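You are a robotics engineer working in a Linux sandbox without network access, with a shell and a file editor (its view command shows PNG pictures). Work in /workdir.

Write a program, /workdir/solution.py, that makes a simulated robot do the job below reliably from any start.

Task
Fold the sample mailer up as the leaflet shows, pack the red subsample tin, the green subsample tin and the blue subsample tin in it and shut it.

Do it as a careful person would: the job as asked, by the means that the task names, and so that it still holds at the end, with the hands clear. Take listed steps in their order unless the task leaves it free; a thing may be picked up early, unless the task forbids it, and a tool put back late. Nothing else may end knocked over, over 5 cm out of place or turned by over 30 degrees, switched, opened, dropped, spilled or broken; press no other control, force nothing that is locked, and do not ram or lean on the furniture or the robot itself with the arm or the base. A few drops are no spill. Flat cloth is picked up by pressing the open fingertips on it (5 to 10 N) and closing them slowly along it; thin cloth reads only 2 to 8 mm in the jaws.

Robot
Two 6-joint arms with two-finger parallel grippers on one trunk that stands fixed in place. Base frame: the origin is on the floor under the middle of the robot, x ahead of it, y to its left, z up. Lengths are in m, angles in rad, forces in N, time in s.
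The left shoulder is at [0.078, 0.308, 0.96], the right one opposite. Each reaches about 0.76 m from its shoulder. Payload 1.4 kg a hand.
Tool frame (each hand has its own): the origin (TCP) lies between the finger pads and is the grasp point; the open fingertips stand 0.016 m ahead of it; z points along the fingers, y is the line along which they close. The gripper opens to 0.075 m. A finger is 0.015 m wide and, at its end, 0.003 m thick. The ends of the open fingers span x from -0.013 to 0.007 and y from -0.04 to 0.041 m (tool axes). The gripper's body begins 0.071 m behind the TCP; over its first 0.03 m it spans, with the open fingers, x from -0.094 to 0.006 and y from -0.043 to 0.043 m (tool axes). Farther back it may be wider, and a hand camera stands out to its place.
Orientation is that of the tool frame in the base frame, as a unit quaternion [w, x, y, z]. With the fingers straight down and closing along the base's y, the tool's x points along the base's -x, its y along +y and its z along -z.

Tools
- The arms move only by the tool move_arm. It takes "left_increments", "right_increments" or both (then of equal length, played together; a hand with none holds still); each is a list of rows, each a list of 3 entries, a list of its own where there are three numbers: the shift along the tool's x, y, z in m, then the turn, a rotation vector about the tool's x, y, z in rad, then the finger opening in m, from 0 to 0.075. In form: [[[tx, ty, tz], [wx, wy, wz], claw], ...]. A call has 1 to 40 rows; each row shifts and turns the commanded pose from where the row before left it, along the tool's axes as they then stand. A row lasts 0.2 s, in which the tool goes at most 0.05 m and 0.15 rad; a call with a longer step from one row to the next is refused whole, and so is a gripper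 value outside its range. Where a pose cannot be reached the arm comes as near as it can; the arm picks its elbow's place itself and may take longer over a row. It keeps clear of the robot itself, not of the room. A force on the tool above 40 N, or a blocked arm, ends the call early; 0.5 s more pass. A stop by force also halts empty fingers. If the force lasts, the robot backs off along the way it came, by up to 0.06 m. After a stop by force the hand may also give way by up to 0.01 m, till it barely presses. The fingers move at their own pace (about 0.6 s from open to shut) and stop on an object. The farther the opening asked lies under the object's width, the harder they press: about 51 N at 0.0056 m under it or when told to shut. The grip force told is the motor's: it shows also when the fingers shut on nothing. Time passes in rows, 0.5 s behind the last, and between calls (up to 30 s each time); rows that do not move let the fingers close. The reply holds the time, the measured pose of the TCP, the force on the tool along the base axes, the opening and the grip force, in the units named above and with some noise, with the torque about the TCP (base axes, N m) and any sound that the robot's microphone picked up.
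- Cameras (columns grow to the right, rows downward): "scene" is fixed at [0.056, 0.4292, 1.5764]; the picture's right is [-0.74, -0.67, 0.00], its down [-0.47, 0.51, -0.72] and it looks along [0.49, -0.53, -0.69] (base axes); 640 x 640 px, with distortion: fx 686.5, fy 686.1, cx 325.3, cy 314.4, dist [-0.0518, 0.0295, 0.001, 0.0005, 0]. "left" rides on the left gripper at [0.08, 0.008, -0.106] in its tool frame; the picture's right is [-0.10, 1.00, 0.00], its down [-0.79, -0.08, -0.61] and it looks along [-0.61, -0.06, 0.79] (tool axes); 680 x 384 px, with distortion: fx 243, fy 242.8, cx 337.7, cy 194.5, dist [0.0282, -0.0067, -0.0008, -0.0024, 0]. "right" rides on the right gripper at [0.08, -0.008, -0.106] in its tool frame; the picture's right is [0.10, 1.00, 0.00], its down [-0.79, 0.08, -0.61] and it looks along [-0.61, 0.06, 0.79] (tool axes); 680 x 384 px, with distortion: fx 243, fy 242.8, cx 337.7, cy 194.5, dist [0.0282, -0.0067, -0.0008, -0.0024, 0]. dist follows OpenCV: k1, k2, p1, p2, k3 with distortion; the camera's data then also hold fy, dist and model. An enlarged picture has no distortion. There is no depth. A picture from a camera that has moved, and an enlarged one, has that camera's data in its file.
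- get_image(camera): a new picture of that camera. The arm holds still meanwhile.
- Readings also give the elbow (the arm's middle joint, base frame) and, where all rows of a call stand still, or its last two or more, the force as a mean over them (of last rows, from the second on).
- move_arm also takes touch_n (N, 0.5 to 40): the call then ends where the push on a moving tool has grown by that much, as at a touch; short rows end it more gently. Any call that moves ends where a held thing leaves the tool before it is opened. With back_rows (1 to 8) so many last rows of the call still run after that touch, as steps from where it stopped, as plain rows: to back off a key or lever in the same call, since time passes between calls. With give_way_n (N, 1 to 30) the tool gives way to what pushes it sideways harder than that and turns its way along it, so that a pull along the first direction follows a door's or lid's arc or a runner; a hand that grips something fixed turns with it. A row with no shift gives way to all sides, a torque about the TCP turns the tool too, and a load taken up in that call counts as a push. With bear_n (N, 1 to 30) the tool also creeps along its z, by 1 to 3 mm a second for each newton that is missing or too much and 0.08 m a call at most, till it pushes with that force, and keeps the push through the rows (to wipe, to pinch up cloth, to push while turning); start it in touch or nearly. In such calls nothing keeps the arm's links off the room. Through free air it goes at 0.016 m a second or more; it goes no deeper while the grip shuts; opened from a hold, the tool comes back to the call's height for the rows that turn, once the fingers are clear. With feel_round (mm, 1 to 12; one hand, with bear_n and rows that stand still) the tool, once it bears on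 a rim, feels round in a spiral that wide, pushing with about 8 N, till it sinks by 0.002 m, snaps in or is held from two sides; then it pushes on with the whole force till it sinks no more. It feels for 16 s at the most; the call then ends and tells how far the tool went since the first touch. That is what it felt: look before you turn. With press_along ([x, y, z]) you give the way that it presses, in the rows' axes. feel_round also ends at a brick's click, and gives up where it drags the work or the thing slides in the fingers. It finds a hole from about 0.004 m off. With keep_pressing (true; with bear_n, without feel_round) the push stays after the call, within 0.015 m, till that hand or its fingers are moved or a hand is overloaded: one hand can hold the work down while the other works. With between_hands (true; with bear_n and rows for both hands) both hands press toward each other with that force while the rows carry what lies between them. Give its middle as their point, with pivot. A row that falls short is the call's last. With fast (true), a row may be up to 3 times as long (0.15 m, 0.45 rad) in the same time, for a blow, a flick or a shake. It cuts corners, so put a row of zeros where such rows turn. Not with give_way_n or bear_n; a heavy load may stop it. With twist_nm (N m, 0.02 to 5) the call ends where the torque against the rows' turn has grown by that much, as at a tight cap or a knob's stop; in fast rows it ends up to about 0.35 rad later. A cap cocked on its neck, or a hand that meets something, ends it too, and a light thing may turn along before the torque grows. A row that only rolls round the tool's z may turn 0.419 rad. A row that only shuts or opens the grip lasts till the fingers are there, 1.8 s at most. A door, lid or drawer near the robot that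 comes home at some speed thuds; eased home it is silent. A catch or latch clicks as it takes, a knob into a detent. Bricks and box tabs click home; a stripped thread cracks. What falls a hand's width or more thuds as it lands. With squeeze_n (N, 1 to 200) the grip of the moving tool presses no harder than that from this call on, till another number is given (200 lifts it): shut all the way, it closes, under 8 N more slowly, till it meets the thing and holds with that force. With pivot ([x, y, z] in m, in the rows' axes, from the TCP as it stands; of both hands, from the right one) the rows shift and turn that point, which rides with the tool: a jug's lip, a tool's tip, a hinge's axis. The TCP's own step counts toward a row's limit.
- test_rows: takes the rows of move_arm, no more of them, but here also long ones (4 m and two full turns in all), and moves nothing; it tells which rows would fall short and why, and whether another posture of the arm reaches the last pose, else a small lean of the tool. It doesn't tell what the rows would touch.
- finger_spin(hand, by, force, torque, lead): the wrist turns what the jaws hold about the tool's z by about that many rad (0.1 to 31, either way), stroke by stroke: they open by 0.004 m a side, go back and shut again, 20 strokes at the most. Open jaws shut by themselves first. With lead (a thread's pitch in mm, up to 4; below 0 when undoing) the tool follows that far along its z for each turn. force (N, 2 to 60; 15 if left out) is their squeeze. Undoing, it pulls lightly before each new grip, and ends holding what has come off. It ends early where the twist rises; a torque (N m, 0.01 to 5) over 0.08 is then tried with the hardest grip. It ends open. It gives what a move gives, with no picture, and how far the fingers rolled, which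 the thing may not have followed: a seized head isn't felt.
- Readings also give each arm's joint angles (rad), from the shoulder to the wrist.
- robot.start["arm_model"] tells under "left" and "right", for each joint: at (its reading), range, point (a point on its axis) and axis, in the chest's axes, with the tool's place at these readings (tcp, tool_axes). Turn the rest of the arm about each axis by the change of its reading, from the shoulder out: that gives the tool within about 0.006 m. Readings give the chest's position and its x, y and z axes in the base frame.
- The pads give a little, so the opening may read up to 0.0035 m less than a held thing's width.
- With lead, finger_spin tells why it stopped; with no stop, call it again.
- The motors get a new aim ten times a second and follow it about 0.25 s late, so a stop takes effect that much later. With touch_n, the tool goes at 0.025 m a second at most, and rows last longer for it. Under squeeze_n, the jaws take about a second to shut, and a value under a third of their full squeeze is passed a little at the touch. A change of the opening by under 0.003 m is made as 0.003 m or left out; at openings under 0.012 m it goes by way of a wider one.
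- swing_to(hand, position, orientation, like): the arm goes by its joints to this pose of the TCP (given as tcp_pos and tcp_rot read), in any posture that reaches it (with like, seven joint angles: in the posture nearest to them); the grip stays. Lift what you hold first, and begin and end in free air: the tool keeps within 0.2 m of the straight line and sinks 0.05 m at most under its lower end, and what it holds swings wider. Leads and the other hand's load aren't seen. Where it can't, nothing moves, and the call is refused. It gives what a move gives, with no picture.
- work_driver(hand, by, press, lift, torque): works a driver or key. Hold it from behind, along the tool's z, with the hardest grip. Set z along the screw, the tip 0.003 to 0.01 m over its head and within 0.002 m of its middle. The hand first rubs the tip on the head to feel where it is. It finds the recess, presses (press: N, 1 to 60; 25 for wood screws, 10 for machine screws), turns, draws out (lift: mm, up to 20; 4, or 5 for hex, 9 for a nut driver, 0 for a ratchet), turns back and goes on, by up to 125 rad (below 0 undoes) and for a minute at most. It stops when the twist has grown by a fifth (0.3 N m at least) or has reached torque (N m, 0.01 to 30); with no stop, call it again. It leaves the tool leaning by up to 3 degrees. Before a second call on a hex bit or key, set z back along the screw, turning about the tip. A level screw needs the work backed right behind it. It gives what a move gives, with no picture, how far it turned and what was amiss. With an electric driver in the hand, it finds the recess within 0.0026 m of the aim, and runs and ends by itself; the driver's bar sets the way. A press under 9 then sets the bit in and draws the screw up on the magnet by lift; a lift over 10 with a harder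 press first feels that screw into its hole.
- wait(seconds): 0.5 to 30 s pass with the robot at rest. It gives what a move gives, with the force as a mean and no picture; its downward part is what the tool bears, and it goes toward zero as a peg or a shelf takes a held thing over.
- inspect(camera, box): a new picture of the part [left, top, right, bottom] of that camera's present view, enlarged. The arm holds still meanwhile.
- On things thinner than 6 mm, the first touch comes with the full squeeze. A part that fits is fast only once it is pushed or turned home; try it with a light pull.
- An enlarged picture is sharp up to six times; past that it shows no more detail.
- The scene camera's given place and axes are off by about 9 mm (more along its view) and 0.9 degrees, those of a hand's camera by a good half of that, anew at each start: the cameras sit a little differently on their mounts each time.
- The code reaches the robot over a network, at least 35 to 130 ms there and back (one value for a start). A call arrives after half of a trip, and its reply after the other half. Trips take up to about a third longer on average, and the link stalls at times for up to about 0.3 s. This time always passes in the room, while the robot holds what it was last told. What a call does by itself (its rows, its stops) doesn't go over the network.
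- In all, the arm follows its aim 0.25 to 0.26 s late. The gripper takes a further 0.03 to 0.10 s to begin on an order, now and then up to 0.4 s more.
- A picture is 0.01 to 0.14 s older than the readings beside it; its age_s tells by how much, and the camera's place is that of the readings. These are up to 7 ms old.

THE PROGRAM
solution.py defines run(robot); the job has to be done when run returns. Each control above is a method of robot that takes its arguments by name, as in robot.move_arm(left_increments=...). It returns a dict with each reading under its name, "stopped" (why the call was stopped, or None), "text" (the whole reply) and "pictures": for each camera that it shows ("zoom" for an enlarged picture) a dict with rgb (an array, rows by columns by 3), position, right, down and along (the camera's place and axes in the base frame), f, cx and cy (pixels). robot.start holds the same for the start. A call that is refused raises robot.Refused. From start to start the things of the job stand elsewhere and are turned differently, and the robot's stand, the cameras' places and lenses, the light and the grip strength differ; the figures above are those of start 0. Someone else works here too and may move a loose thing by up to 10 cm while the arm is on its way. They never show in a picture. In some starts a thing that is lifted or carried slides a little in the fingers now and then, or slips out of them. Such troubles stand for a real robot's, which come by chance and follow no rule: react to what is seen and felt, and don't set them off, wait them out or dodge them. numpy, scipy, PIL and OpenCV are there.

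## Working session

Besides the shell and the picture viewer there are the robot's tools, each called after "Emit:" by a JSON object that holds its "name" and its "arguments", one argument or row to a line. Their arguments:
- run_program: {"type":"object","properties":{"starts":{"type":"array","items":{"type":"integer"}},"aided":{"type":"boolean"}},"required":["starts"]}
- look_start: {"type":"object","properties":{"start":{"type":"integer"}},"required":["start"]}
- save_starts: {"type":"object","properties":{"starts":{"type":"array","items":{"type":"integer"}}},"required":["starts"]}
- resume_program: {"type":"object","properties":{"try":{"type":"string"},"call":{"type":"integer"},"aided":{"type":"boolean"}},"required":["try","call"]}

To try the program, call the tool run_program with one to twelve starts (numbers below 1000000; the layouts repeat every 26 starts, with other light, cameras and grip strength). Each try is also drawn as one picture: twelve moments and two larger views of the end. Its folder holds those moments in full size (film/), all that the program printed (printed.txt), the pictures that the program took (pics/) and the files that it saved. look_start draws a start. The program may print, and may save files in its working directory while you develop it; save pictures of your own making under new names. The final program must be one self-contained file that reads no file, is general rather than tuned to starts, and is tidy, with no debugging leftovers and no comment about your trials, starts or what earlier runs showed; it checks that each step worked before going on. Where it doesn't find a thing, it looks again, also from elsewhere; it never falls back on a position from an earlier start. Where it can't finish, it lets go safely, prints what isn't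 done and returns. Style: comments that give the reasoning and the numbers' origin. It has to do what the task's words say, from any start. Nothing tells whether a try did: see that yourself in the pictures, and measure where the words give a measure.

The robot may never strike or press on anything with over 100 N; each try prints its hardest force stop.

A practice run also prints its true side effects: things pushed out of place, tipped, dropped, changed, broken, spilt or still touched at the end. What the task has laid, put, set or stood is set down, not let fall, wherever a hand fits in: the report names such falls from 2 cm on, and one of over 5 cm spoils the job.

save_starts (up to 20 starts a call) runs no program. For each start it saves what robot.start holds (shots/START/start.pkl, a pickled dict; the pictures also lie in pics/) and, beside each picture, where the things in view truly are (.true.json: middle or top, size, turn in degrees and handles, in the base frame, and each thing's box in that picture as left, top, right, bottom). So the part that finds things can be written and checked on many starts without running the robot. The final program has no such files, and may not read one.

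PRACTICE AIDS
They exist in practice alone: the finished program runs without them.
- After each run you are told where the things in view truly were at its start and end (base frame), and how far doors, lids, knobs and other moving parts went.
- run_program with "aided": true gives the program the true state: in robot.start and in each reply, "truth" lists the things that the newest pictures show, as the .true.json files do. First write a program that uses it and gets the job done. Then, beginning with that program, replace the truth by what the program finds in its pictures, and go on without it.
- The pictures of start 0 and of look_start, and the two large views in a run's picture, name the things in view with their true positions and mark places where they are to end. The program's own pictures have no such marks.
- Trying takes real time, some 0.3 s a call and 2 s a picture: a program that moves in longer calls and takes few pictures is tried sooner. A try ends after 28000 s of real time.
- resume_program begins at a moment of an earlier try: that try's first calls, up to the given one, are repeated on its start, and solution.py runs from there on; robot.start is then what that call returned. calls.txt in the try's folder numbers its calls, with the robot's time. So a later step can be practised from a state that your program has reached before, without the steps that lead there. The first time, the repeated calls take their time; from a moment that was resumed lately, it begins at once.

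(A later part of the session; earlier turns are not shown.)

View /workdir/v/m0.png

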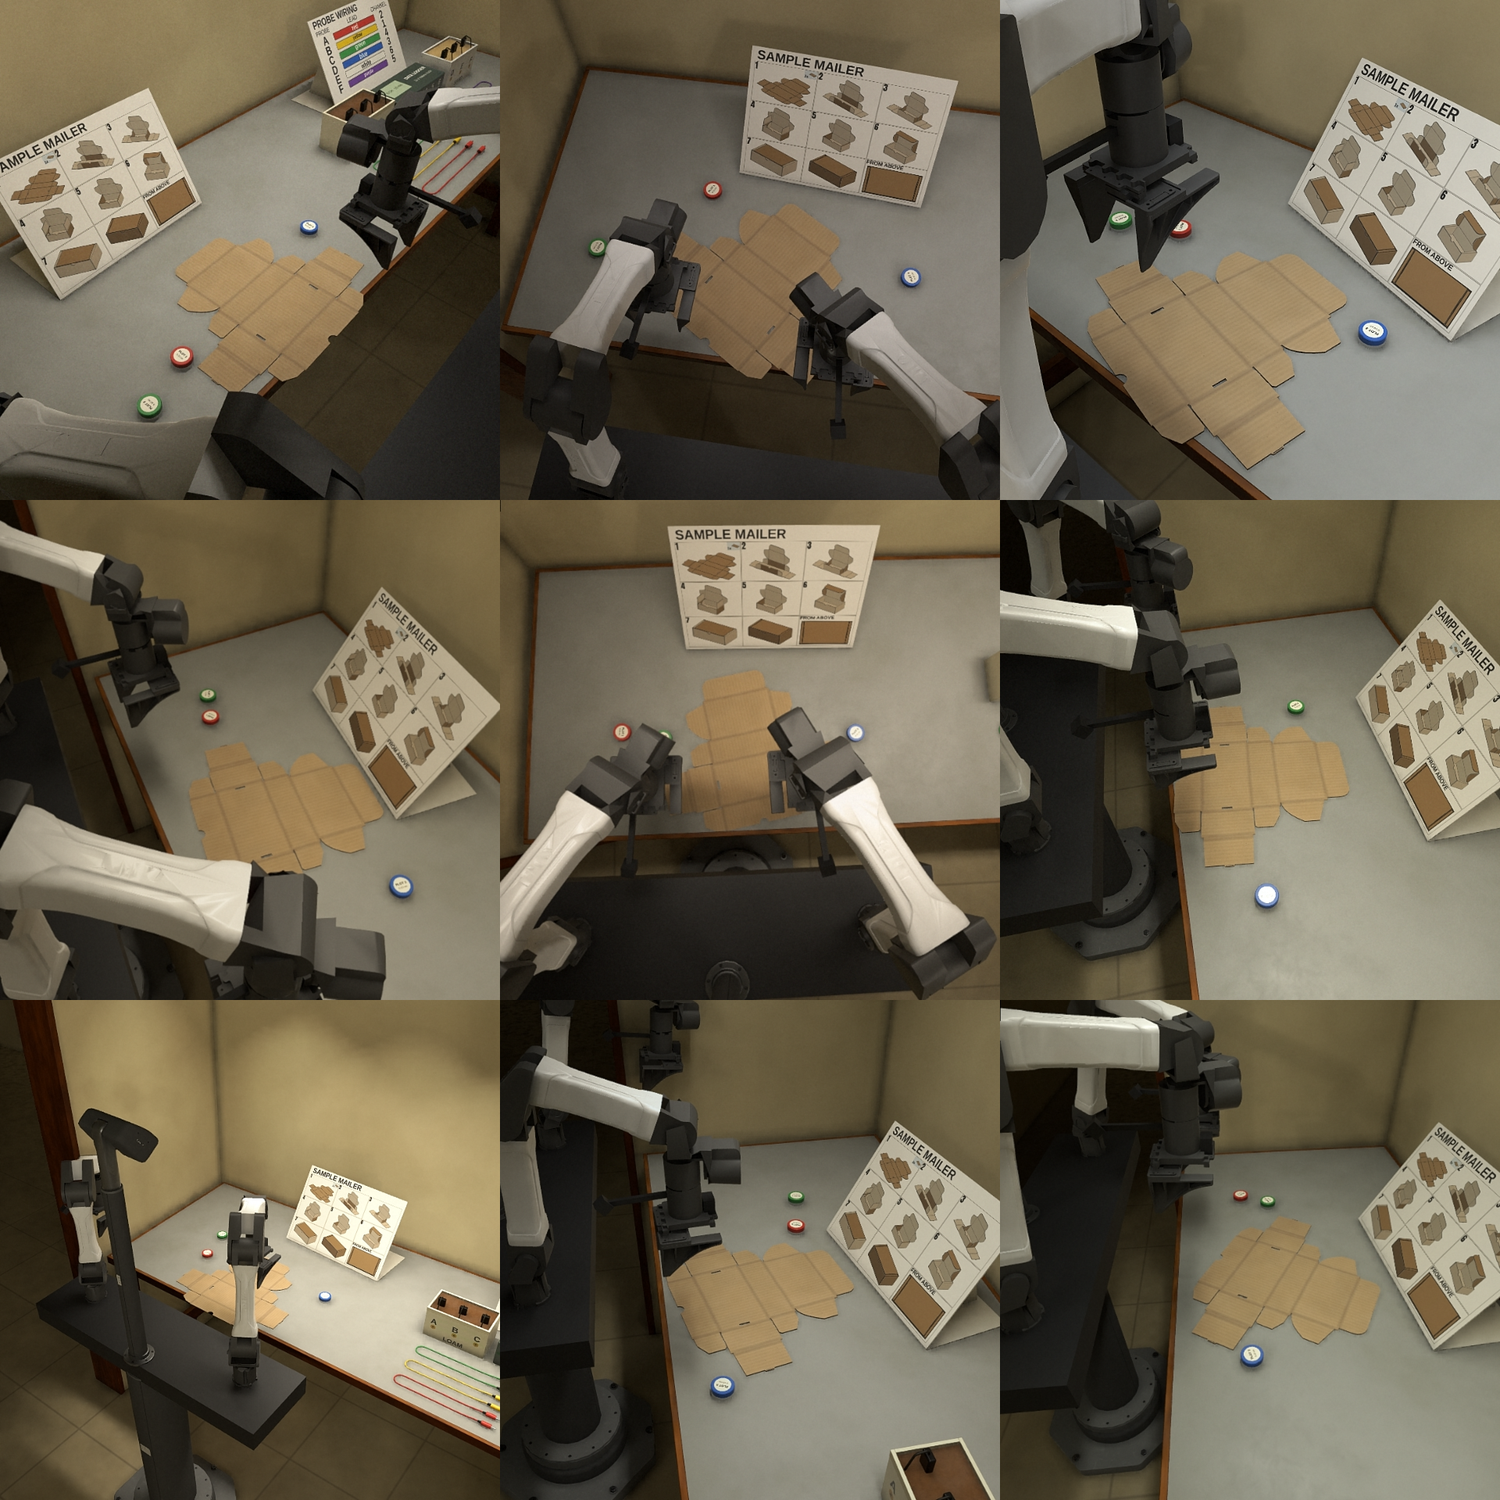

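View /workdir/v/m1.png

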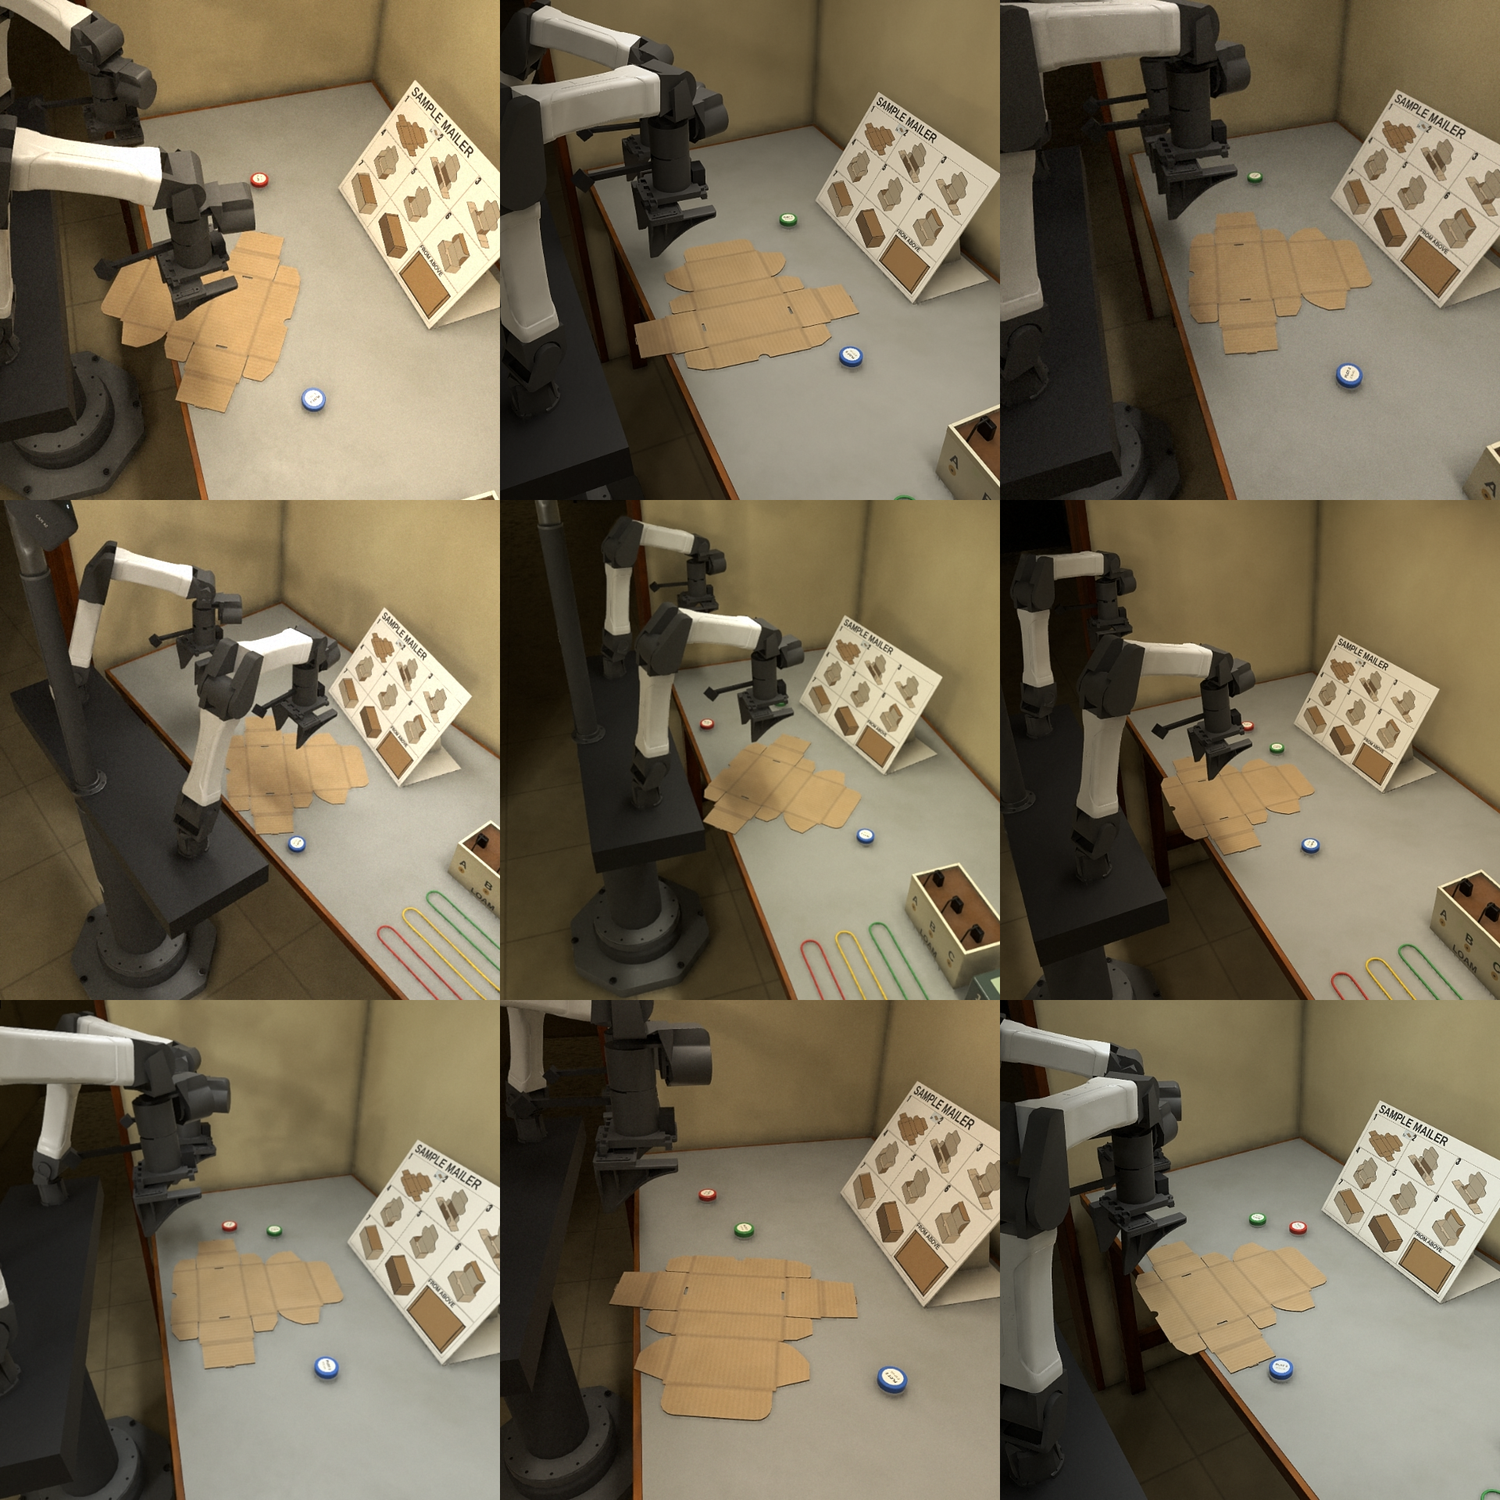

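View /workdir/v/m2.png

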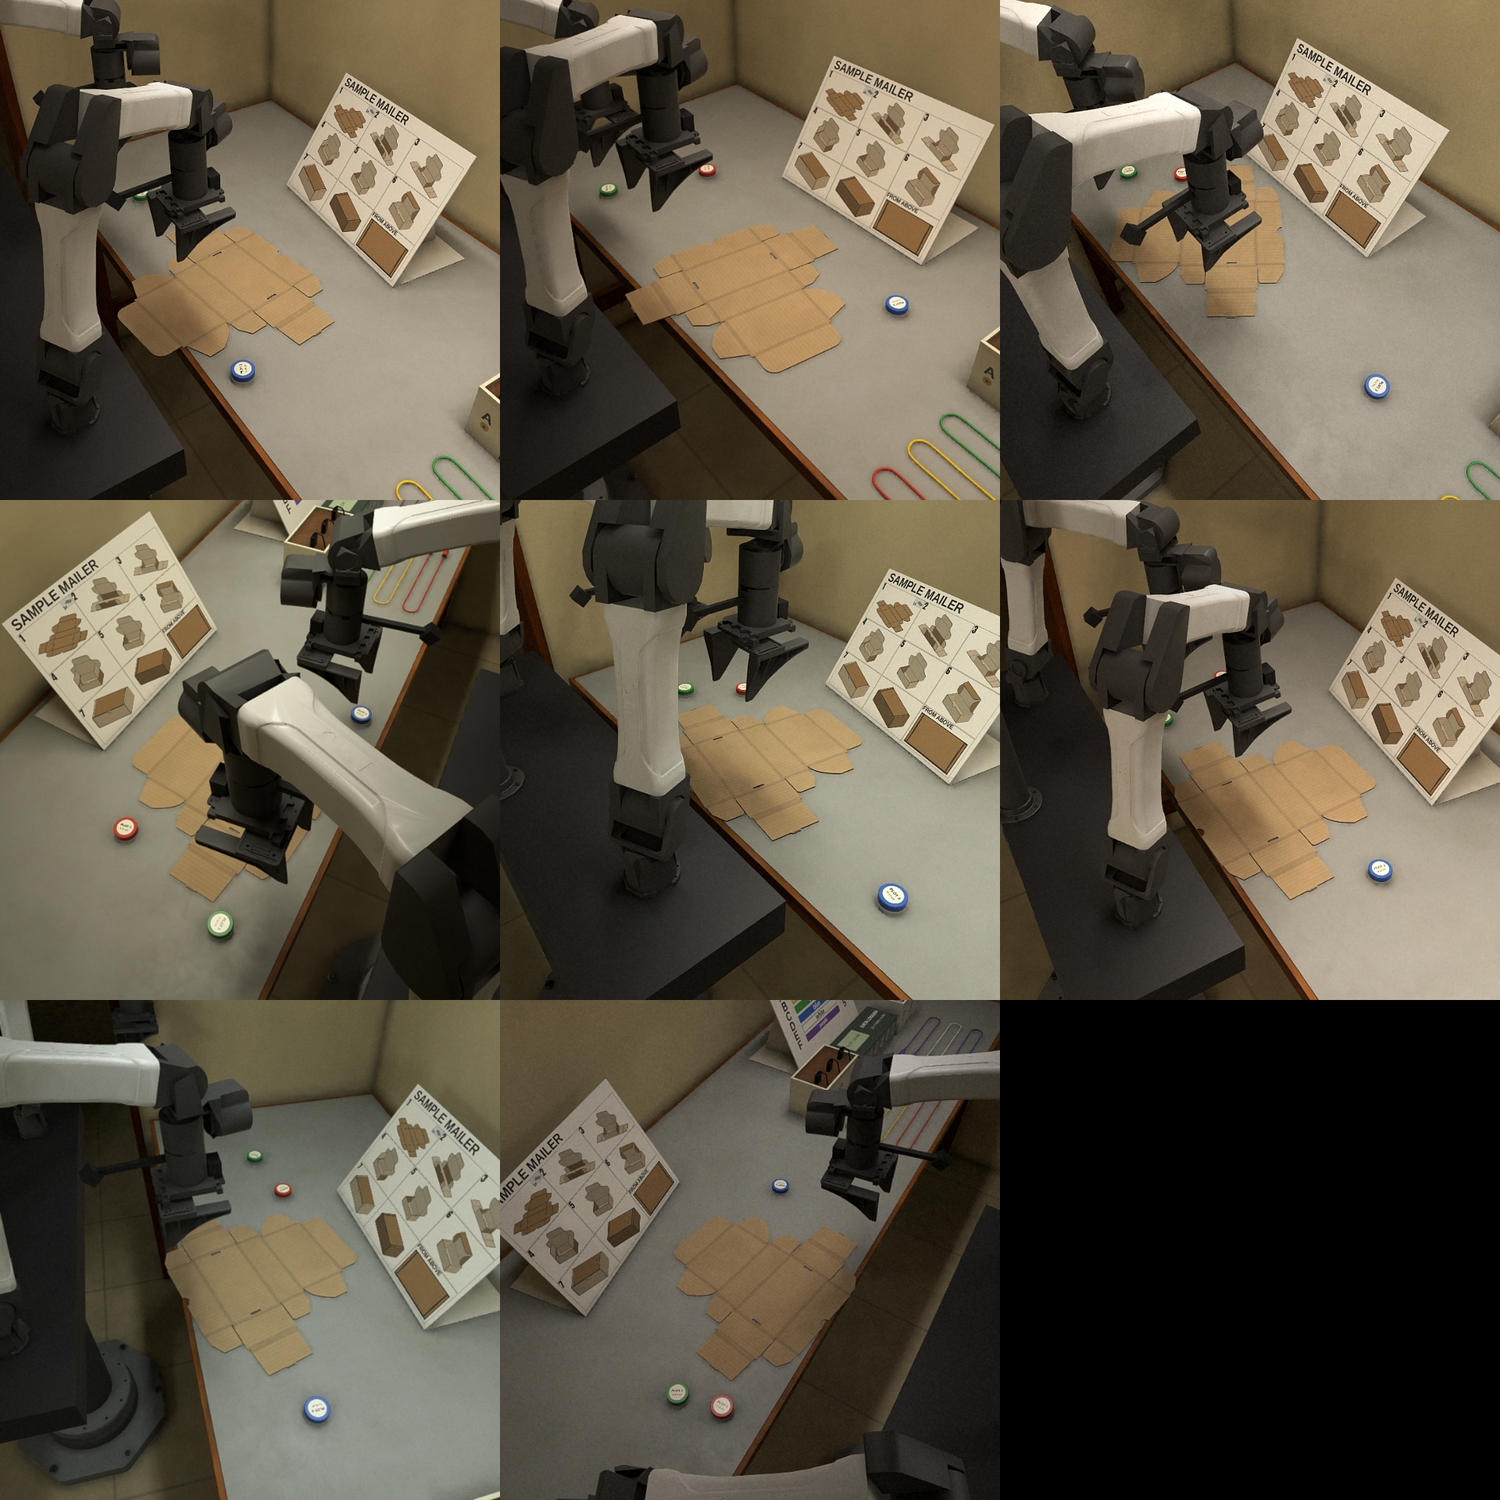

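View /workdir/runs/003_start0/pics/001_zoom.png

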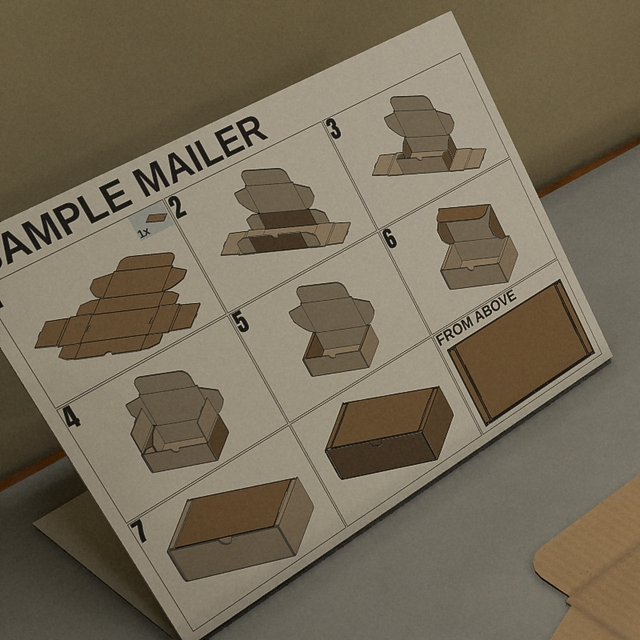

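View /workdir/runs/003_start0/pics/006_zoom.png

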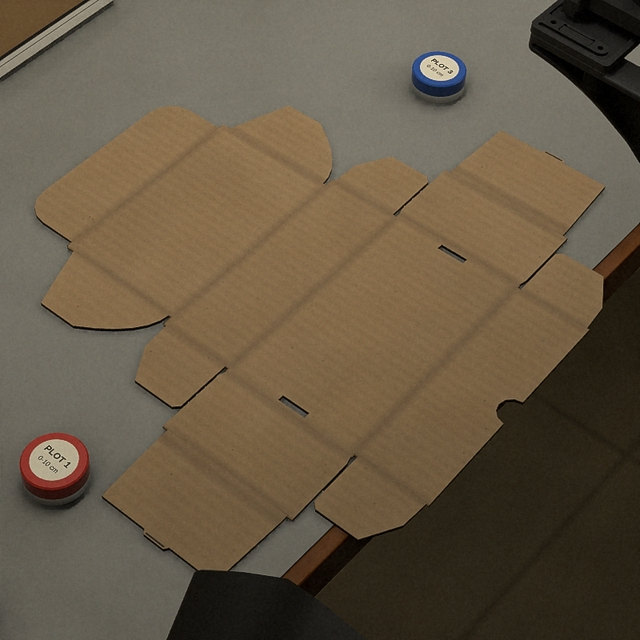

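```bash
cd /workdir; cat runs/003_start0/pics/006_zoom.json; cat runs/003_start0/calls.txt; python3 -c "
from PIL import Image
print(Image.open('runs/003_start0/film.png').size, Image.open('runs/003_start0/film/00_0s.png').size)"; cat shots/4/pics/000_scene.json
```

```text
{"position": [0.056, 0.4292, 1.5764], "right": [-0.7385, -0.6742, 0.0], "down": [-0.4675, 0.5121, -0.7206], "along": [0.4858, -0.5321, -0.6934], "f": 1618.1, "cx": 273.3, "cy": 128.7, "age_s": 0.136}1 0.1 s inspect
2 0.1 s inspect
3 0.2 s inspect
4 0.3 s inspect
5 0.4 s inspect
6 0.5 s inspect
(1280, 1000) (640, 400)
{"position": [0.3017, -0.0699, 1.7316], "right": [-0.0515, -0.9987, 0.0], "down": [-0.9903, 0.0511, -0.1289], "along": [0.1287, -0.0066, -0.9917], "f": 527.5, "cx": 325.3, "cy": 314.4, "fy": 527.2, "dist": [-0.0518, 0.0295, 0.001, 0.0005, 0], "model": "radial", "age_s": 0.116}
```

```bash
cd /workdir; cat > solution.py <<'E'
def run(robot):
    import numpy as np
    # move arms out of the way
    robot.move_arm(left_increments=[[[0,0.03,0],[0,0,0],0.075]]*6, right_increments=[[[0,-0.03,0],[0,0,0],0.075]]*6)
    for b in ([215,45,320,150],[300,45,405,150],[385,45,490,150],[215,95,320,200],[300,95,405,200],[385,95,490,200]):
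        robot.inspect(camera='scene', box=b)
    robot.inspect(camera='scene', box=[160,190,420,450])
    robot.inspect(camera='scene', box=[220,205,350,335])
    robot.inspect(camera='scene', box=[300,205,430,335])
    robot.inspect(camera='scene', box=[170,300,300,430])
    robot.inspect(camera='scene', box=[290,300,420,430])
E
```

```text
(no output)
```

Emit:
{"name": "run_program", "arguments": {
  "starts": [4],
  "aided": true
}}

```text
start 4: the program ran to its end; ended at 3 s after 12 calls; force stops 0; side effects: none; picture: runs/004_start4/film.png
truly, at the start (base frame, m): sample mailer middle [0.371, -0.073, 0.741], turned -80.0 degrees; subsample tin middle [0.492, 0.24, 0.749], turned 175.0 degrees; sample mailer inside top [0.375, -0.073, 0.743], turned -80.0 degrees; subsample tin middle [0.472, 0.141, 0.749], turned 151.0 degrees; subsample tin middle [0.467, -0.323, 0.749], turned -48.0 degrees; sample mailer left inner wall middle [0.338, 0.11, 0.741], turned to -0.0 degrees (shut 90.0, open 0.0); sample mailer left wall top middle [0.344, 0.079, 0.741], turned to -0.0 degrees (shut 90.0, open 0.0); sample mailer left outer wall middle [0.35, 0.047, 0.741], turned to -0.0 degrees (shut 90.0, open 0.0); sample mailer left front ear middle [0.274, 0.023, 0.741], turned to -0.0 degrees (shut 90.0, open 0.0); sample mailer left back ear middle [0.429, 0.051, 0.741], turned to 0.0 degrees (shut 90.0, open 0.0); sample mailer right front ear middle [0.313, -0.198, 0.741], turned to -0.0 degrees (shut 90.0, open 0.0); sample mailer front wall middle [0.292, -0.088, 0.741], turned to 0.0 degrees (shut 90.0, open 0.0); sample mailer right outer wall middle [0.393, -0.194, 0.741], turned to -0.0 degrees (shut 90.0, open 0.0); sample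 mailer right wall top middle [0.399, -0.226, 0.741], turned to -0.0 degrees (shut 90.0, open 0.0); sample mailer right inner wall middle [0.404, -0.257, 0.741], turned to -0.0 degrees (shut 90.0, open 0.0); sample mailer left lid wing middle [0.51, 0.056, 0.741], turned to 0.0 degrees (shut 90.0, open 0.0)
truly, at the end (base frame, m): sample mailer middle [0.371, -0.073, 0.741], turned -80.0 degrees; subsample tin middle [0.492, 0.24, 0.749], turned 175.0 degrees; sample mailer inside top [0.375, -0.073, 0.743], turned -80.0 degrees; subsample tin middle [0.472, 0.141, 0.749], turned 151.0 degrees; subsample tin middle [0.467, -0.323, 0.749], turned -48.0 degrees; sample mailer right inner wall middle [0.404, -0.257, 0.741], turned to -0.0 degrees (shut 90.0, open 0.0); sample mailer right front ear middle [0.313, -0.198, 0.741], turned to -0.0 degrees (shut 90.0, open 0.0); sample mailer left inner wall middle [0.338, 0.11, 0.741], turned to -0.0 degrees (shut 90.0, open 0.0); sample mailer right wall top middle [0.399, -0.226, 0.741], turned to -0.0 degrees (shut 90.0, open 0.0); sample mailer right outer wall middle [0.393, -0.194, 0.741], turned to -0.0 degrees (shut 90.0, open 0.0); sample mailer left wall top middle [0.344, 0.079, 0.741], turned to -0.0 degrees (shut 90.0, open 0.0); sample mailer left outer wall middle [0.35, 0.047, 0.741], turned to -0.0 degrees (shut 90.0, open 0.0); sample mailer right back ear middle [0.469, -0.17, 0.741], turned to 0.0 degrees (shut 90.0, open 0.0); sample mailer left back ear middle [0.429, 0.051, 0.741], turned to 0.0 degrees (shut 90.0, open 0.0); sample mailer front wall middle [0.292, -0.088, 0.741], turned to 0.0 degrees (shut 90.0, open 0.0); sample mailer left front ear middle [0.274, 0.023, 0.741], turned to -0.0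 degrees (shut 90.0, open 0.0)
truly, parts that move: sample mailer left inner wall turns from 90 (shut) to 0 (open) degrees: -0 at the start, -0 to -0 on the way, -0 at the end; sample mailer left wall top turns from 90 (shut) to 0 (open) degrees: -0 at the start, -0 to -0 on the way, -0 at the end; sample mailer left outer wall turns from 90 (shut) to 0 (open) degrees: -0 at the start, -0 to -0 on the way, -0 at the end; sample mailer left front ear turns from 90 (shut) to 0 (open) degrees: -0 at the start, -0 to -0 on the way, -0 at the end; sample mailer left back ear turns from 90 (shut) to 0 (open) degrees: 0 at the start, 0 to 0 on the way, 0 at the end; sample mailer right front ear turns from 90 (shut) to 0 (open) degrees: -0 at the start, -0 to -0 on the way, -0 at the end; sample mailer front wall turns from 90 (shut) to 0 (open) degrees: 0 at the start, 0 to 0 on the way, 0 at the end; sample mailer right outer wall turns from 90 (shut) to 0 (open) degrees: -0 at the start, -0 to -0 on the way, -0 at the end
```

```bash
cd /workdir; ls runs/004_start4/pics; python3 -c "
from PIL import Image
import glob
f=sorted(glob.glob('runs/004_start4/pics/*zoom.png'))
W=Image.new('RGB',(1920,1280))
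for i in range(6): W.paste(Image.open(f[i]),((i%3)*640,(i//3)*640))
W.save('v/leaf.png')
W=Image.new('RGB',(1920,1280))
for i in range(5): W.paste(Image.open(f[6+i]),((i%3)*640,(i//3)*640))
W.save('v/blank.png')
"
```

```text
000_left.json
000_left.png
000_right.json
000_right.png
000_scene.json
000_scene.png
002_zoom.json
002_zoom.png
003_zoom.json
003_zoom.png
004_zoom.json
004_zoom.png
005_zoom.json
005_zoom.png
006_zoom.json
006_zoom.png
007_zoom.json
007_zoom.png
008_zoom.json
008_zoom.png
009_zoom.json
009_zoom.png
010_zoom.json
010_zoom.png
011_zoom.json
011_zoom.png
012_zoom.json
012_zoom.png
```

View /workdir/v/leaf.png

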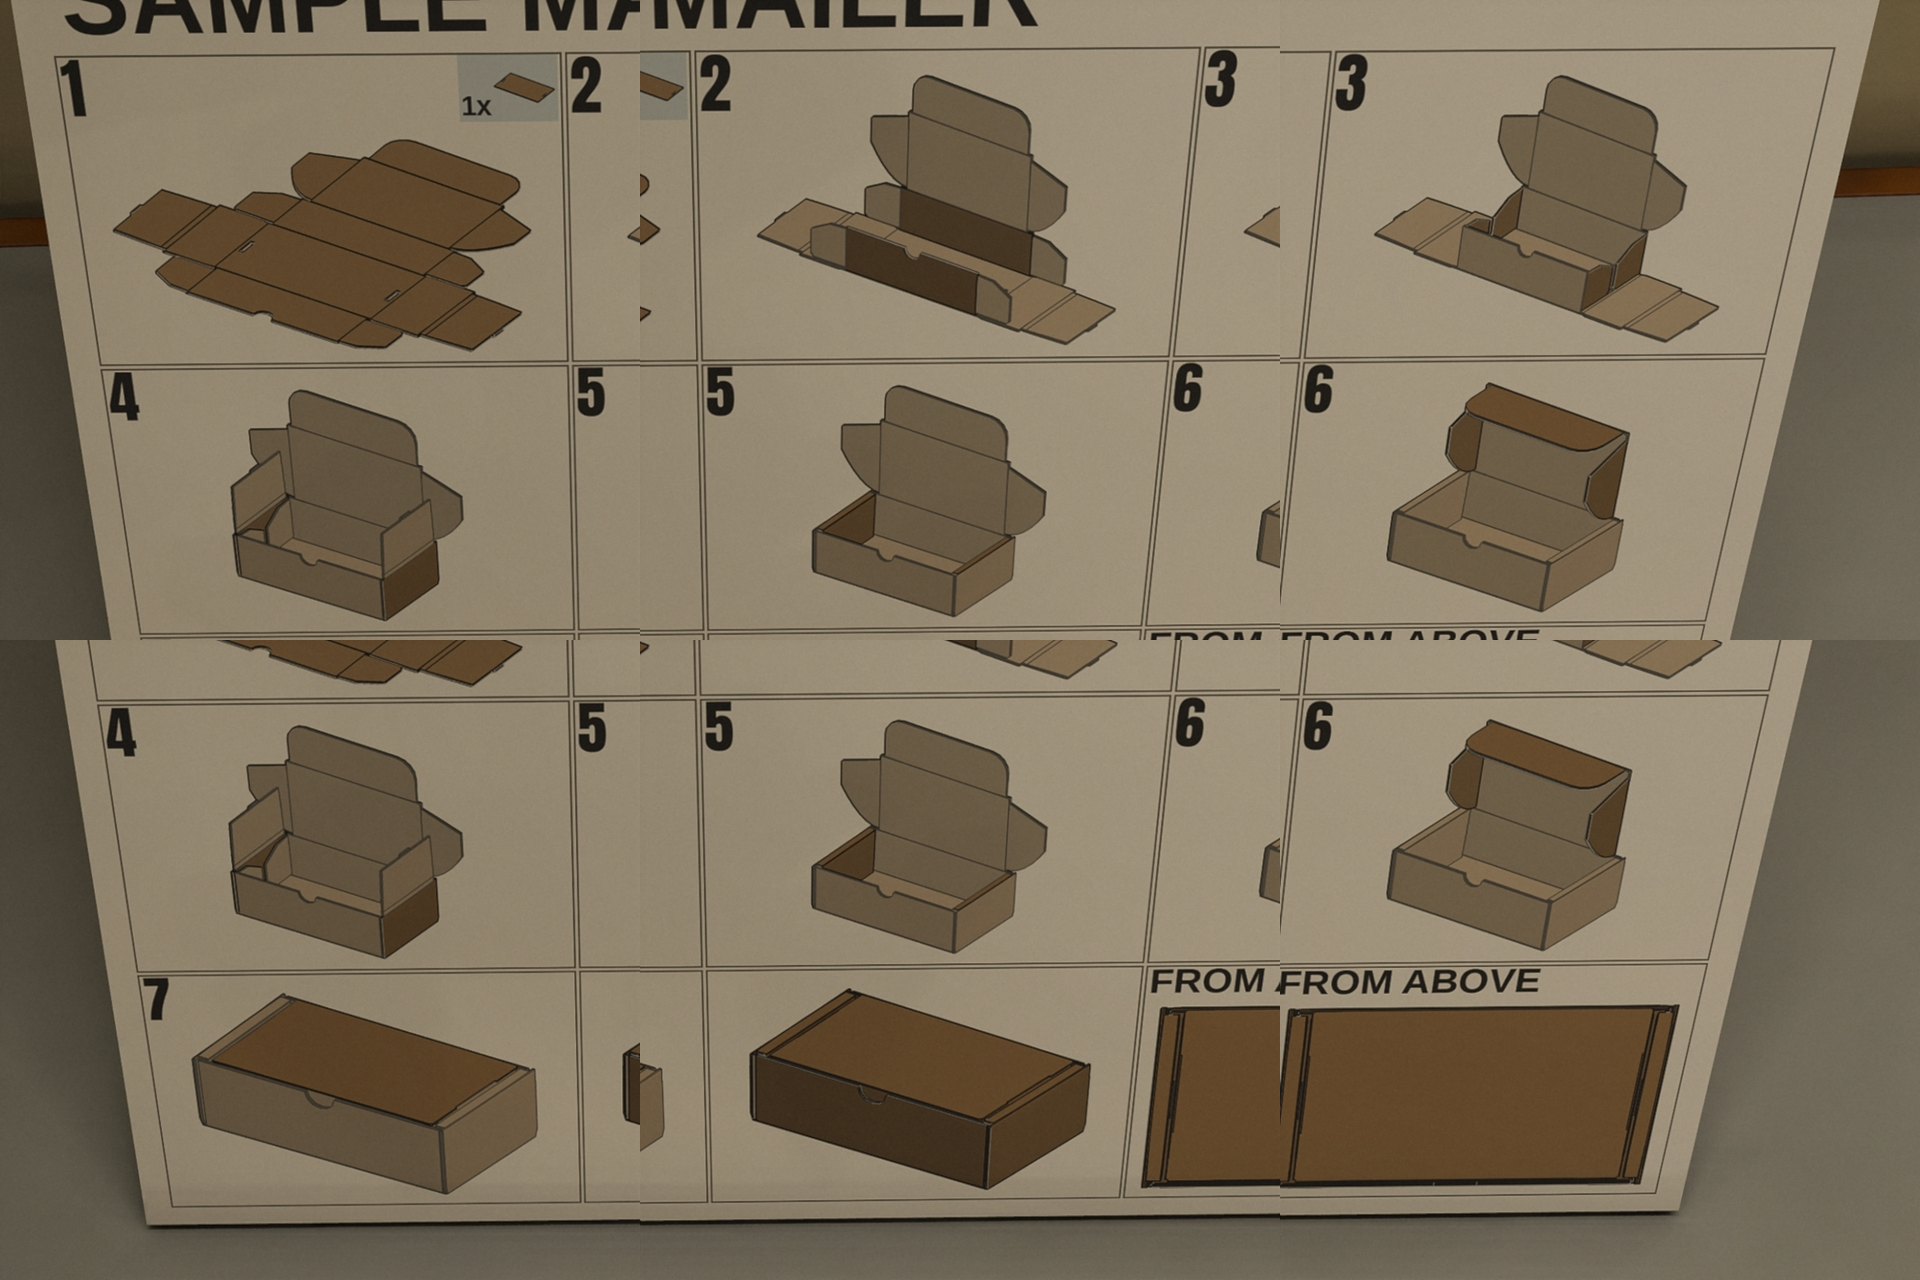

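View /workdir/v/blank.png

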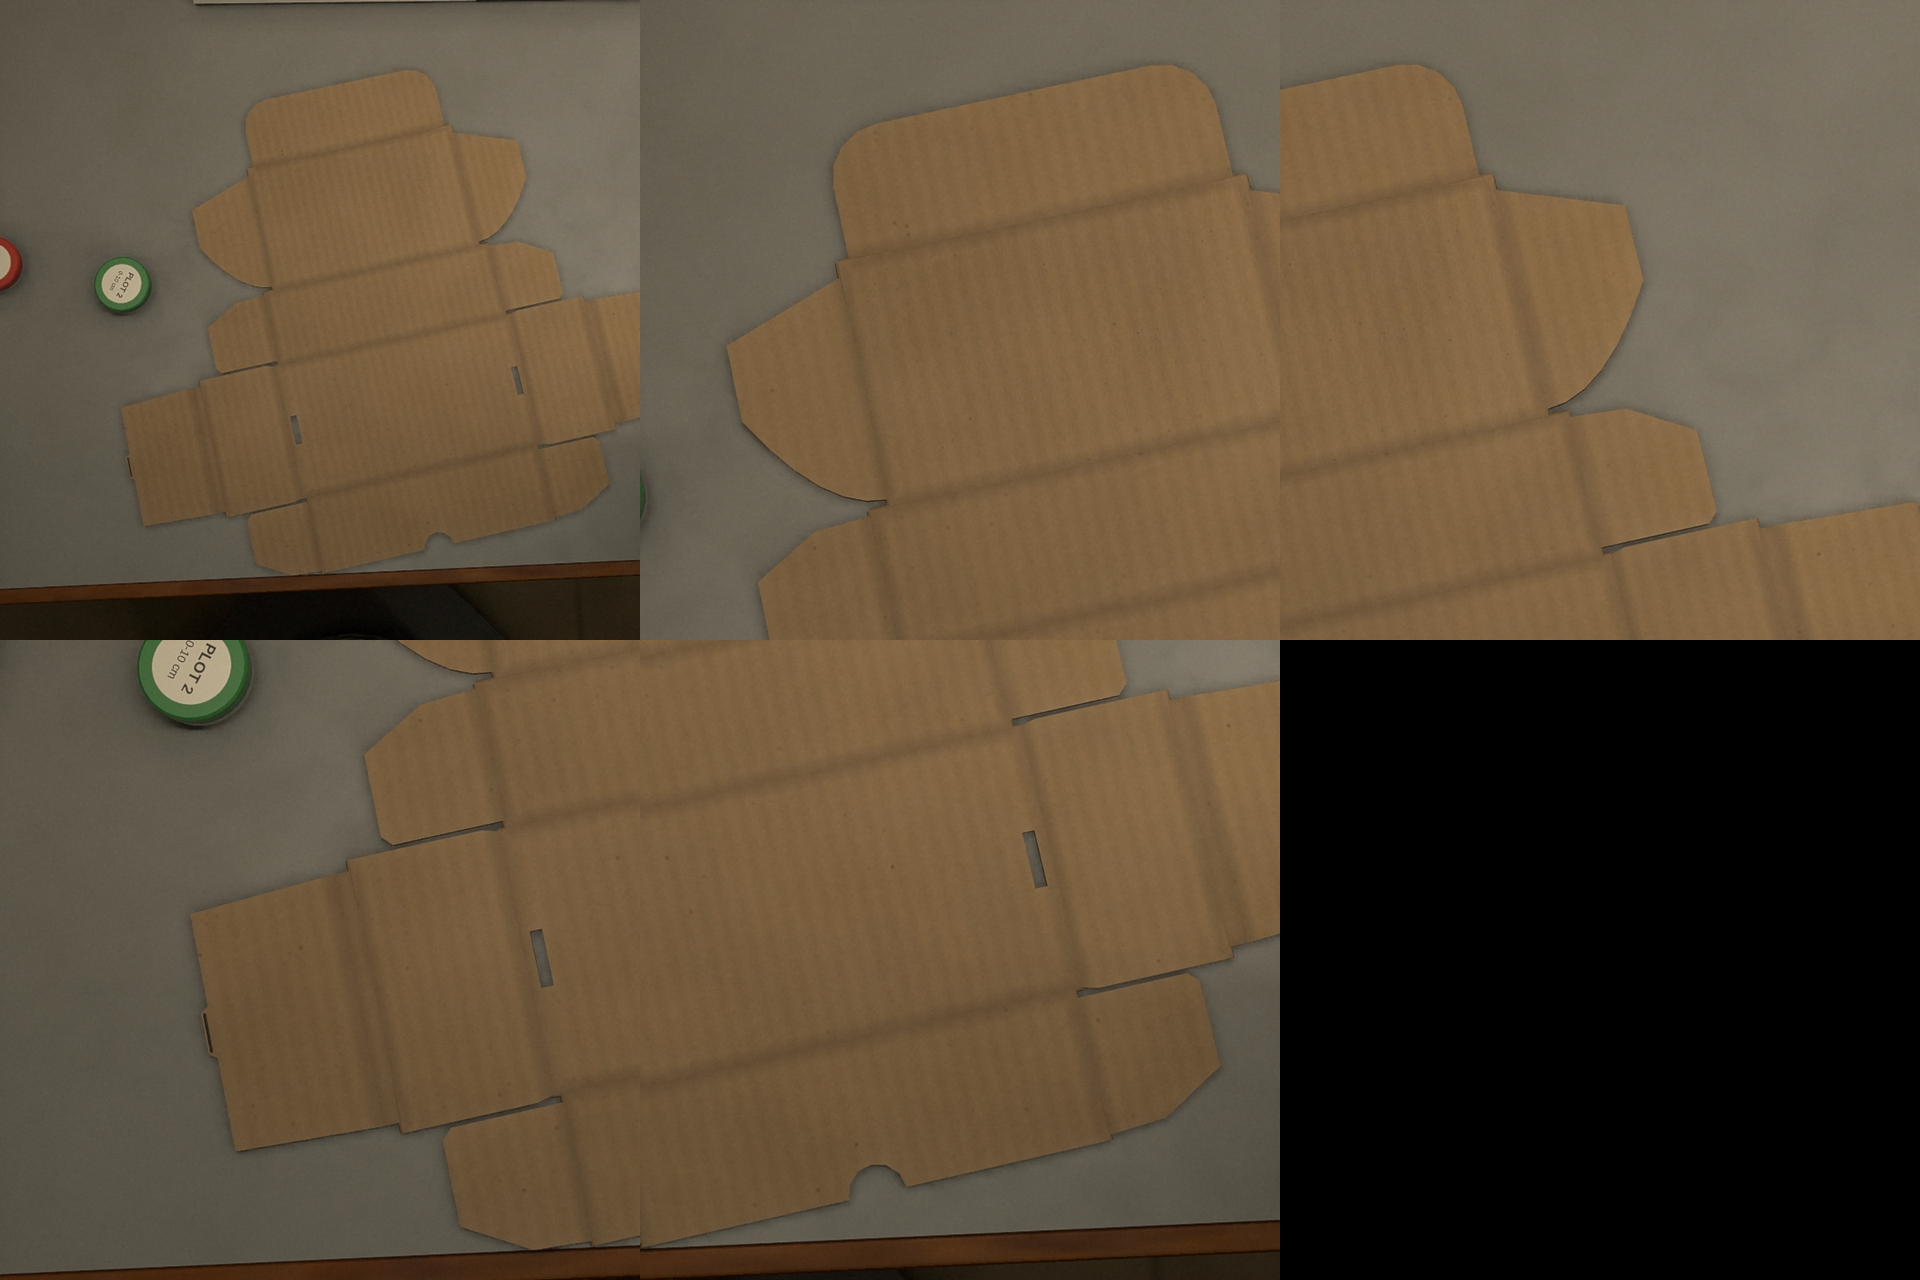

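```bash
cd /workdir; cat > geo.py <<'E'
import json, numpy as np, collections
D=collections.defaultdict(list)
for s in range(26):
    T={}
    for c in ['scene','left','right']:
        for t in json.load(open(f'shots/{s}/pics/000_{c}.true.json'))['things']:
            T[t['name']]=t
    m=T['sample mailer']; c=np.array(m['centre'])
    # refine yaw from pivots
    a=np.radians(m['yaw'])
    R=np.array([[np.cos(a),-np.sin(a),0],[np.sin(a),np.cos(a),0],[0,0,1]])
    for n,t in T.items():
        if 'mailer' not in n: continue
        for k in ['centre','pivot','top']:
            if k in t: D[n,k].append(R.T@(np.array(t[k])-c)*1000)
        if 'handles' in t:
            for i,h in enumerate(t['handles']): D[n,'h%d'%i].append(R.T@(np.array(h)-c)*1000)
        if 'axis' in t: D[n,'axis'].append(R.T@np.array(t['axis']))
        if 'shut_open' in t: D[n,'so'].append(np.array(t['shut_open']))
        if 'size' in t: D[n,'size'].append(np.array(t['size'])*1000)
for k in sorted(D): print(k,len(D[k]),np.round(np.mean(D[k],0),1),np.round(np.std(D[k],0),1))
E
python3 geo.py
```

```text
('sample mailer', 'centre') 26 [0. 0. 0.] [0. 0. 0.]
('sample mailer', 'size') 26 [186. 103.   3.] [0. 0. 0.]
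('sample mailer back wall', 'axis') 23 [1. 0. 0.] [0. 0. 0.]
('sample mailer back wall', 'centre') 23 [ 0.  80.6  0. ] [0.7 0.4 0. ]
('sample mailer back wall', 'pivot') 23 [ 0.  51.4  0. ] [0.5 0.4 0. ]
('sample mailer back wall', 'so') 23 [90.  0.] [0. 0.]
('sample mailer front wall', 'axis') 25 [-1. -0.  0.] [0. 0. 0.]
('sample mailer front wall', 'centre') 25 [  0.3 -80.3   0. ] [0.5 0.4 0. ]
('sample mailer front wall', 'pivot') 25 [  0.3 -51.6   0. ] [0.4 0.5 0. ]
('sample mailer front wall', 'so') 25 [90.  0.] [0. 0.]
('sample mailer inside', 'size') 25 [142.  76.] [0. 0.]
('sample mailer inside', 'top') 25 [0.  3.9 2. ] [0.4 0.3 0. ]
('sample mailer left back ear', 'axis') 14 [-0.  1.  0.] [0. 0. 0.]
('sample mailer left back ear', 'centre') 14 [-112.2   79.     0. ] [0.6 0.8 0. ]
('sample mailer left back ear', 'h0') 14 [-129.2   75.3    0. ] [0.6 0.8 0. ]
('sample mailer left back ear', 'pivot') 14 [-89.9  81.3   0. ] [0.6 0.6 0. ]
('sample mailer left back ear', 'so') 14 [90.  0.] [0. 0.]
('sample mailer left front ear', 'axis') 23 [-0.  1.  0.] [0. 0. 0.]
('sample mailer left front ear', 'centre') 23 [-112.1  -79.4    0. ] [0.5 0.6 0. ]
('sample mailer left front ear', 'h0') 23 [-129.2  -75.6    0. ] [0.5 0.7 0. ]
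('sample mailer left front ear', 'pivot') 23 [-89.7 -81.5   0. ] [0.4 0.4 0. ]
('sample mailer left front ear', 'so') 23 [90.  0.] [0. 0.]
('sample mailer left inner wall', 'axis') 15 [-0.  1.  0.] [0. 0. 0.]
('sample mailer left inner wall', 'centre') 15 [-186.3   -0.8    0. ] [0.5 0.7 0. ]
('sample mailer left inner wall', 'h0') 15 [-207.2   -0.7    0. ] [0.4 0.8 0. ]
('sample mailer left inner wall', 'pivot') 15 [-157.9   -0.6    0. ] [0.5 0.8 0. ]
('sample mailer left inner wall', 'so') 15 [90.  0.] [0. 0.]
('sample mailer left lid wing', 'axis') 6 [0. 1. 0.] [0. 0. 0.]
('sample mailer left lid wing', 'centre') 6 [-102.7  159.9    0. ] [0.6 0.7 0. ]
('sample mailer left lid wing', 'h0') 6 [-122.5  170.4    0. ] [0.7 0.6 0. ]
('sample mailer left lid wing', 'pivot') 6 [-81.2 158.    0. ] [0.5 0.5 0. ]
('sample mailer left lid wing', 'so') 6 [90.  0.] [0. 0.]
('sample mailer left outer wall', 'axis') 23 [-0.  1.  0.] [0. 0. 0.]
('sample mailer left outer wall', 'centre') 23 [-122.4   -0.3    0. ] [0.5 0.7 0. ]
('sample mailer left outer wall', 'pivot') 23 [-93.3  -0.2   0. ] [0.5 0.7 0. ]
('sample mailer left outer wall', 'so') 23 [90.  0.] [0. 0.]
('sample mailer left wall top', 'axis') 20 [-0.  1.  0.] [0. 0. 0.]
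('sample mailer left wall top', 'centre') 20 [-154.8   -0.3    0. ] [0.4 0.8 0. ]
('sample mailer left wall top', 'pivot') 20 [-151.3   -0.3    0. ] [0.4 0.9 0. ]
('sample mailer left wall top', 'so') 20 [90.  0.] [0. 0.]
('sample mailer lid', 'axis') 11 [1. 0. 0.] [0. 0. 0.]
('sample mailer lid', 'centre') 11 [  0.2 159.3   0. ] [0.9 0.3 0. ]
('sample mailer lid', 'pivot') 11 [ -0.  109.4   0. ] [0.6 0.5 0. ]
('sample mailer lid', 'so') 11 [90.  0.] [0. 0.]
('sample mailer right back ear', 'axis') 21 [ 0. -1.  0.] [0. 0. 0.]
('sample mailer right back ear', 'centre') 21 [112.5  79.2   0. ] [0.6 0.6 0. ]
('sample mailer right back ear', 'h0') 21 [129.4  75.4   0. ] [0.5 0.8 0. ]
('sample mailer right back ear', 'pivot') 21 [89.9 81.3  0. ] [0.6 0.5 0. ]
('sample mailer right back ear', 'so') 21 [90.  0.] [0. 0.]
('sample mailer right front ear', 'axis') 22 [ 0. -1.  0.] [0. 0. 0.]
('sample mailer right front ear', 'centre') 22 [112.6 -78.9   0. ] [0.5 0.7 0. ]
('sample mailer right front ear', 'h0') 22 [129.7 -74.9   0. ] [0.5 0.7 0. ]
('sample mailer right front ear', 'pivot') 22 [ 90.1 -81.1   0. ] [0.5 0.7 0. ]
('sample mailer right front ear', 'so') 22 [90.  0.] [0. 0.]
('sample mailer right inner wall', 'axis') 22 [ 0. -1.  0.] [0. 0. 0.]
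('sample mailer right inner wall', 'centre') 22 [186.4   0.2   0. ] [0.4 1.  0. ]
('sample mailer right inner wall', 'h0') 22 [207.2   0.4   0. ] [0.4 1.  0. ]
('sample mailer right inner wall', 'pivot') 22 [158.2   0.3   0. ] [0.3 0.9 0. ]
('sample mailer right inner wall', 'so') 22 [90.  0.] [0. 0.]
('sample mailer right lid wing', 'axis') 11 [ 0. -1.  0.] [0. 0. 0.]
('sample mailer right lid wing', 'centre') 11 [103.2 159.7   0. ] [1.  0.7 0. ]
('sample mailer right lid wing', 'h0') 11 [123. 170.   0.] [1.1 0.8 0. ]
('sample mailer right lid wing', 'pivot') 11 [ 81.9 157.9   0. ] [1.  0.4 0. ]
('sample mailer right lid wing', 'so') 11 [90.  0.] [0. 0.]
('sample mailer right outer wall', 'axis') 22 [ 0. -1.  0.] [0. 0. 0.]
('sample mailer right outer wall', 'centre') 22 [1.226e+02 1.000e-01 0.000e+00] [0.5 0.7 0. ]
('sample mailer right outer wall', 'pivot') 22 [93.2  0.2  0. ] [0.4 0.5 0. ]
('sample mailer right outer wall', 'so') 22 [90.  0.] [0. 0.]
('sample mailer right wall top', 'axis') 23 [ 0. -1.  0.] [0. 0. 0.]
('sample mailer right wall top', 'centre') 23 [154.9   0.3   0. ] [0.5 0.8 0. ]
('sample mailer right wall top', 'pivot') 23 [151.4   0.3   0. ] [0.6 0.8 0. ]
('sample mailer right wall top', 'so') 23 [90.  0.] [0. 0.]
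('sample mailer tuck flap', 'axis') 6 [ 1. -0.  0.] [0. 0. 0.]
('sample mailer tuck flap', 'centre') 6 [  0.4 234.7   0. ] [1.2 0.4 0. ]
('sample mailer tuck flap', 'h0') 6 [1.000e-01 2.523e+02 0.000e+00] [1.4 0.5 0. ]
('sample mailer tuck flap', 'pivot') 6 [  0.5 209.2   0. ] [1.3 0.5 0. ]
('sample mailer tuck flap', 'so') 6 [90.  0.] [0. 0.]
```

```bash
cd /workdir; cat > lib.py <<'E'
import json, numpy as np, cv2, glob, pickle
def load(p):
    d=json.load(open(p[:-4]+'.json'))
    for k in ['position','right','down','along','dist']:
        if k in d: d[k]=np.array(d[k],float)
    d['rgb']=cv2.imread(p)[:,:,::-1].copy()
    return d
def project(pic,P):
    P=np.asarray(P,float)-pic['position']
    z=P@pic['along']; x=P@pic['right']/z; y=P@pic['down']/z
    if pic.get('dist') is not None:
        k1,k2,p1,p2,k3=pic['dist']; r2=x*x+y*y; g=1+k1*r2+k2*r2*r2+k3*r2**3
        x,y=x*g+2*p1*x*y+p2*(r2+2*x*x), y*g+p1*(r2+2*y*y)+2*p2*x*y
    return np.stack([pic['cx']+pic['f']*x,pic['cy']+pic.get('fy',pic['f'])*y],-1)
E
cat > rect.py <<'E'
from lib import *
f=sorted(glob.glob('runs/004_start4/pics/*zoom.png'))[6:]
c=np.array([0.371,-0.073,0.7425]); a=np.radians(-80)
R=np.array([[np.cos(a),-np.sin(a),0],[np.sin(a),np.cos(a),0],[0,0,1]])
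S=4
X,Y=np.meshgrid(np.arange(-240*S,240*S)/S,np.arange(280*S,-140*S,-1)/S)
P=np.stack([X,Y,0*X],-1)/1000@R.T+c
out=np.zeros(X.shape+(3,),np.uint8)
for p in f:
    pic=load(p); uv=project(pic,P).astype(np.float32)
    im=cv2.remap(pic['rgb'],uv[...,0],uv[...,1],cv2.INTER_CUBIC)
    m=(uv>2).all(-1)&(uv<637).all(-1)
    out[m]=im[m]
out=np.clip(out*1.5,0,255).astype(np.uint8)
cv2.imwrite('v/rect.png',out[:,:,::-1])
E
python3 rect.py
```

```text
(no output)
```

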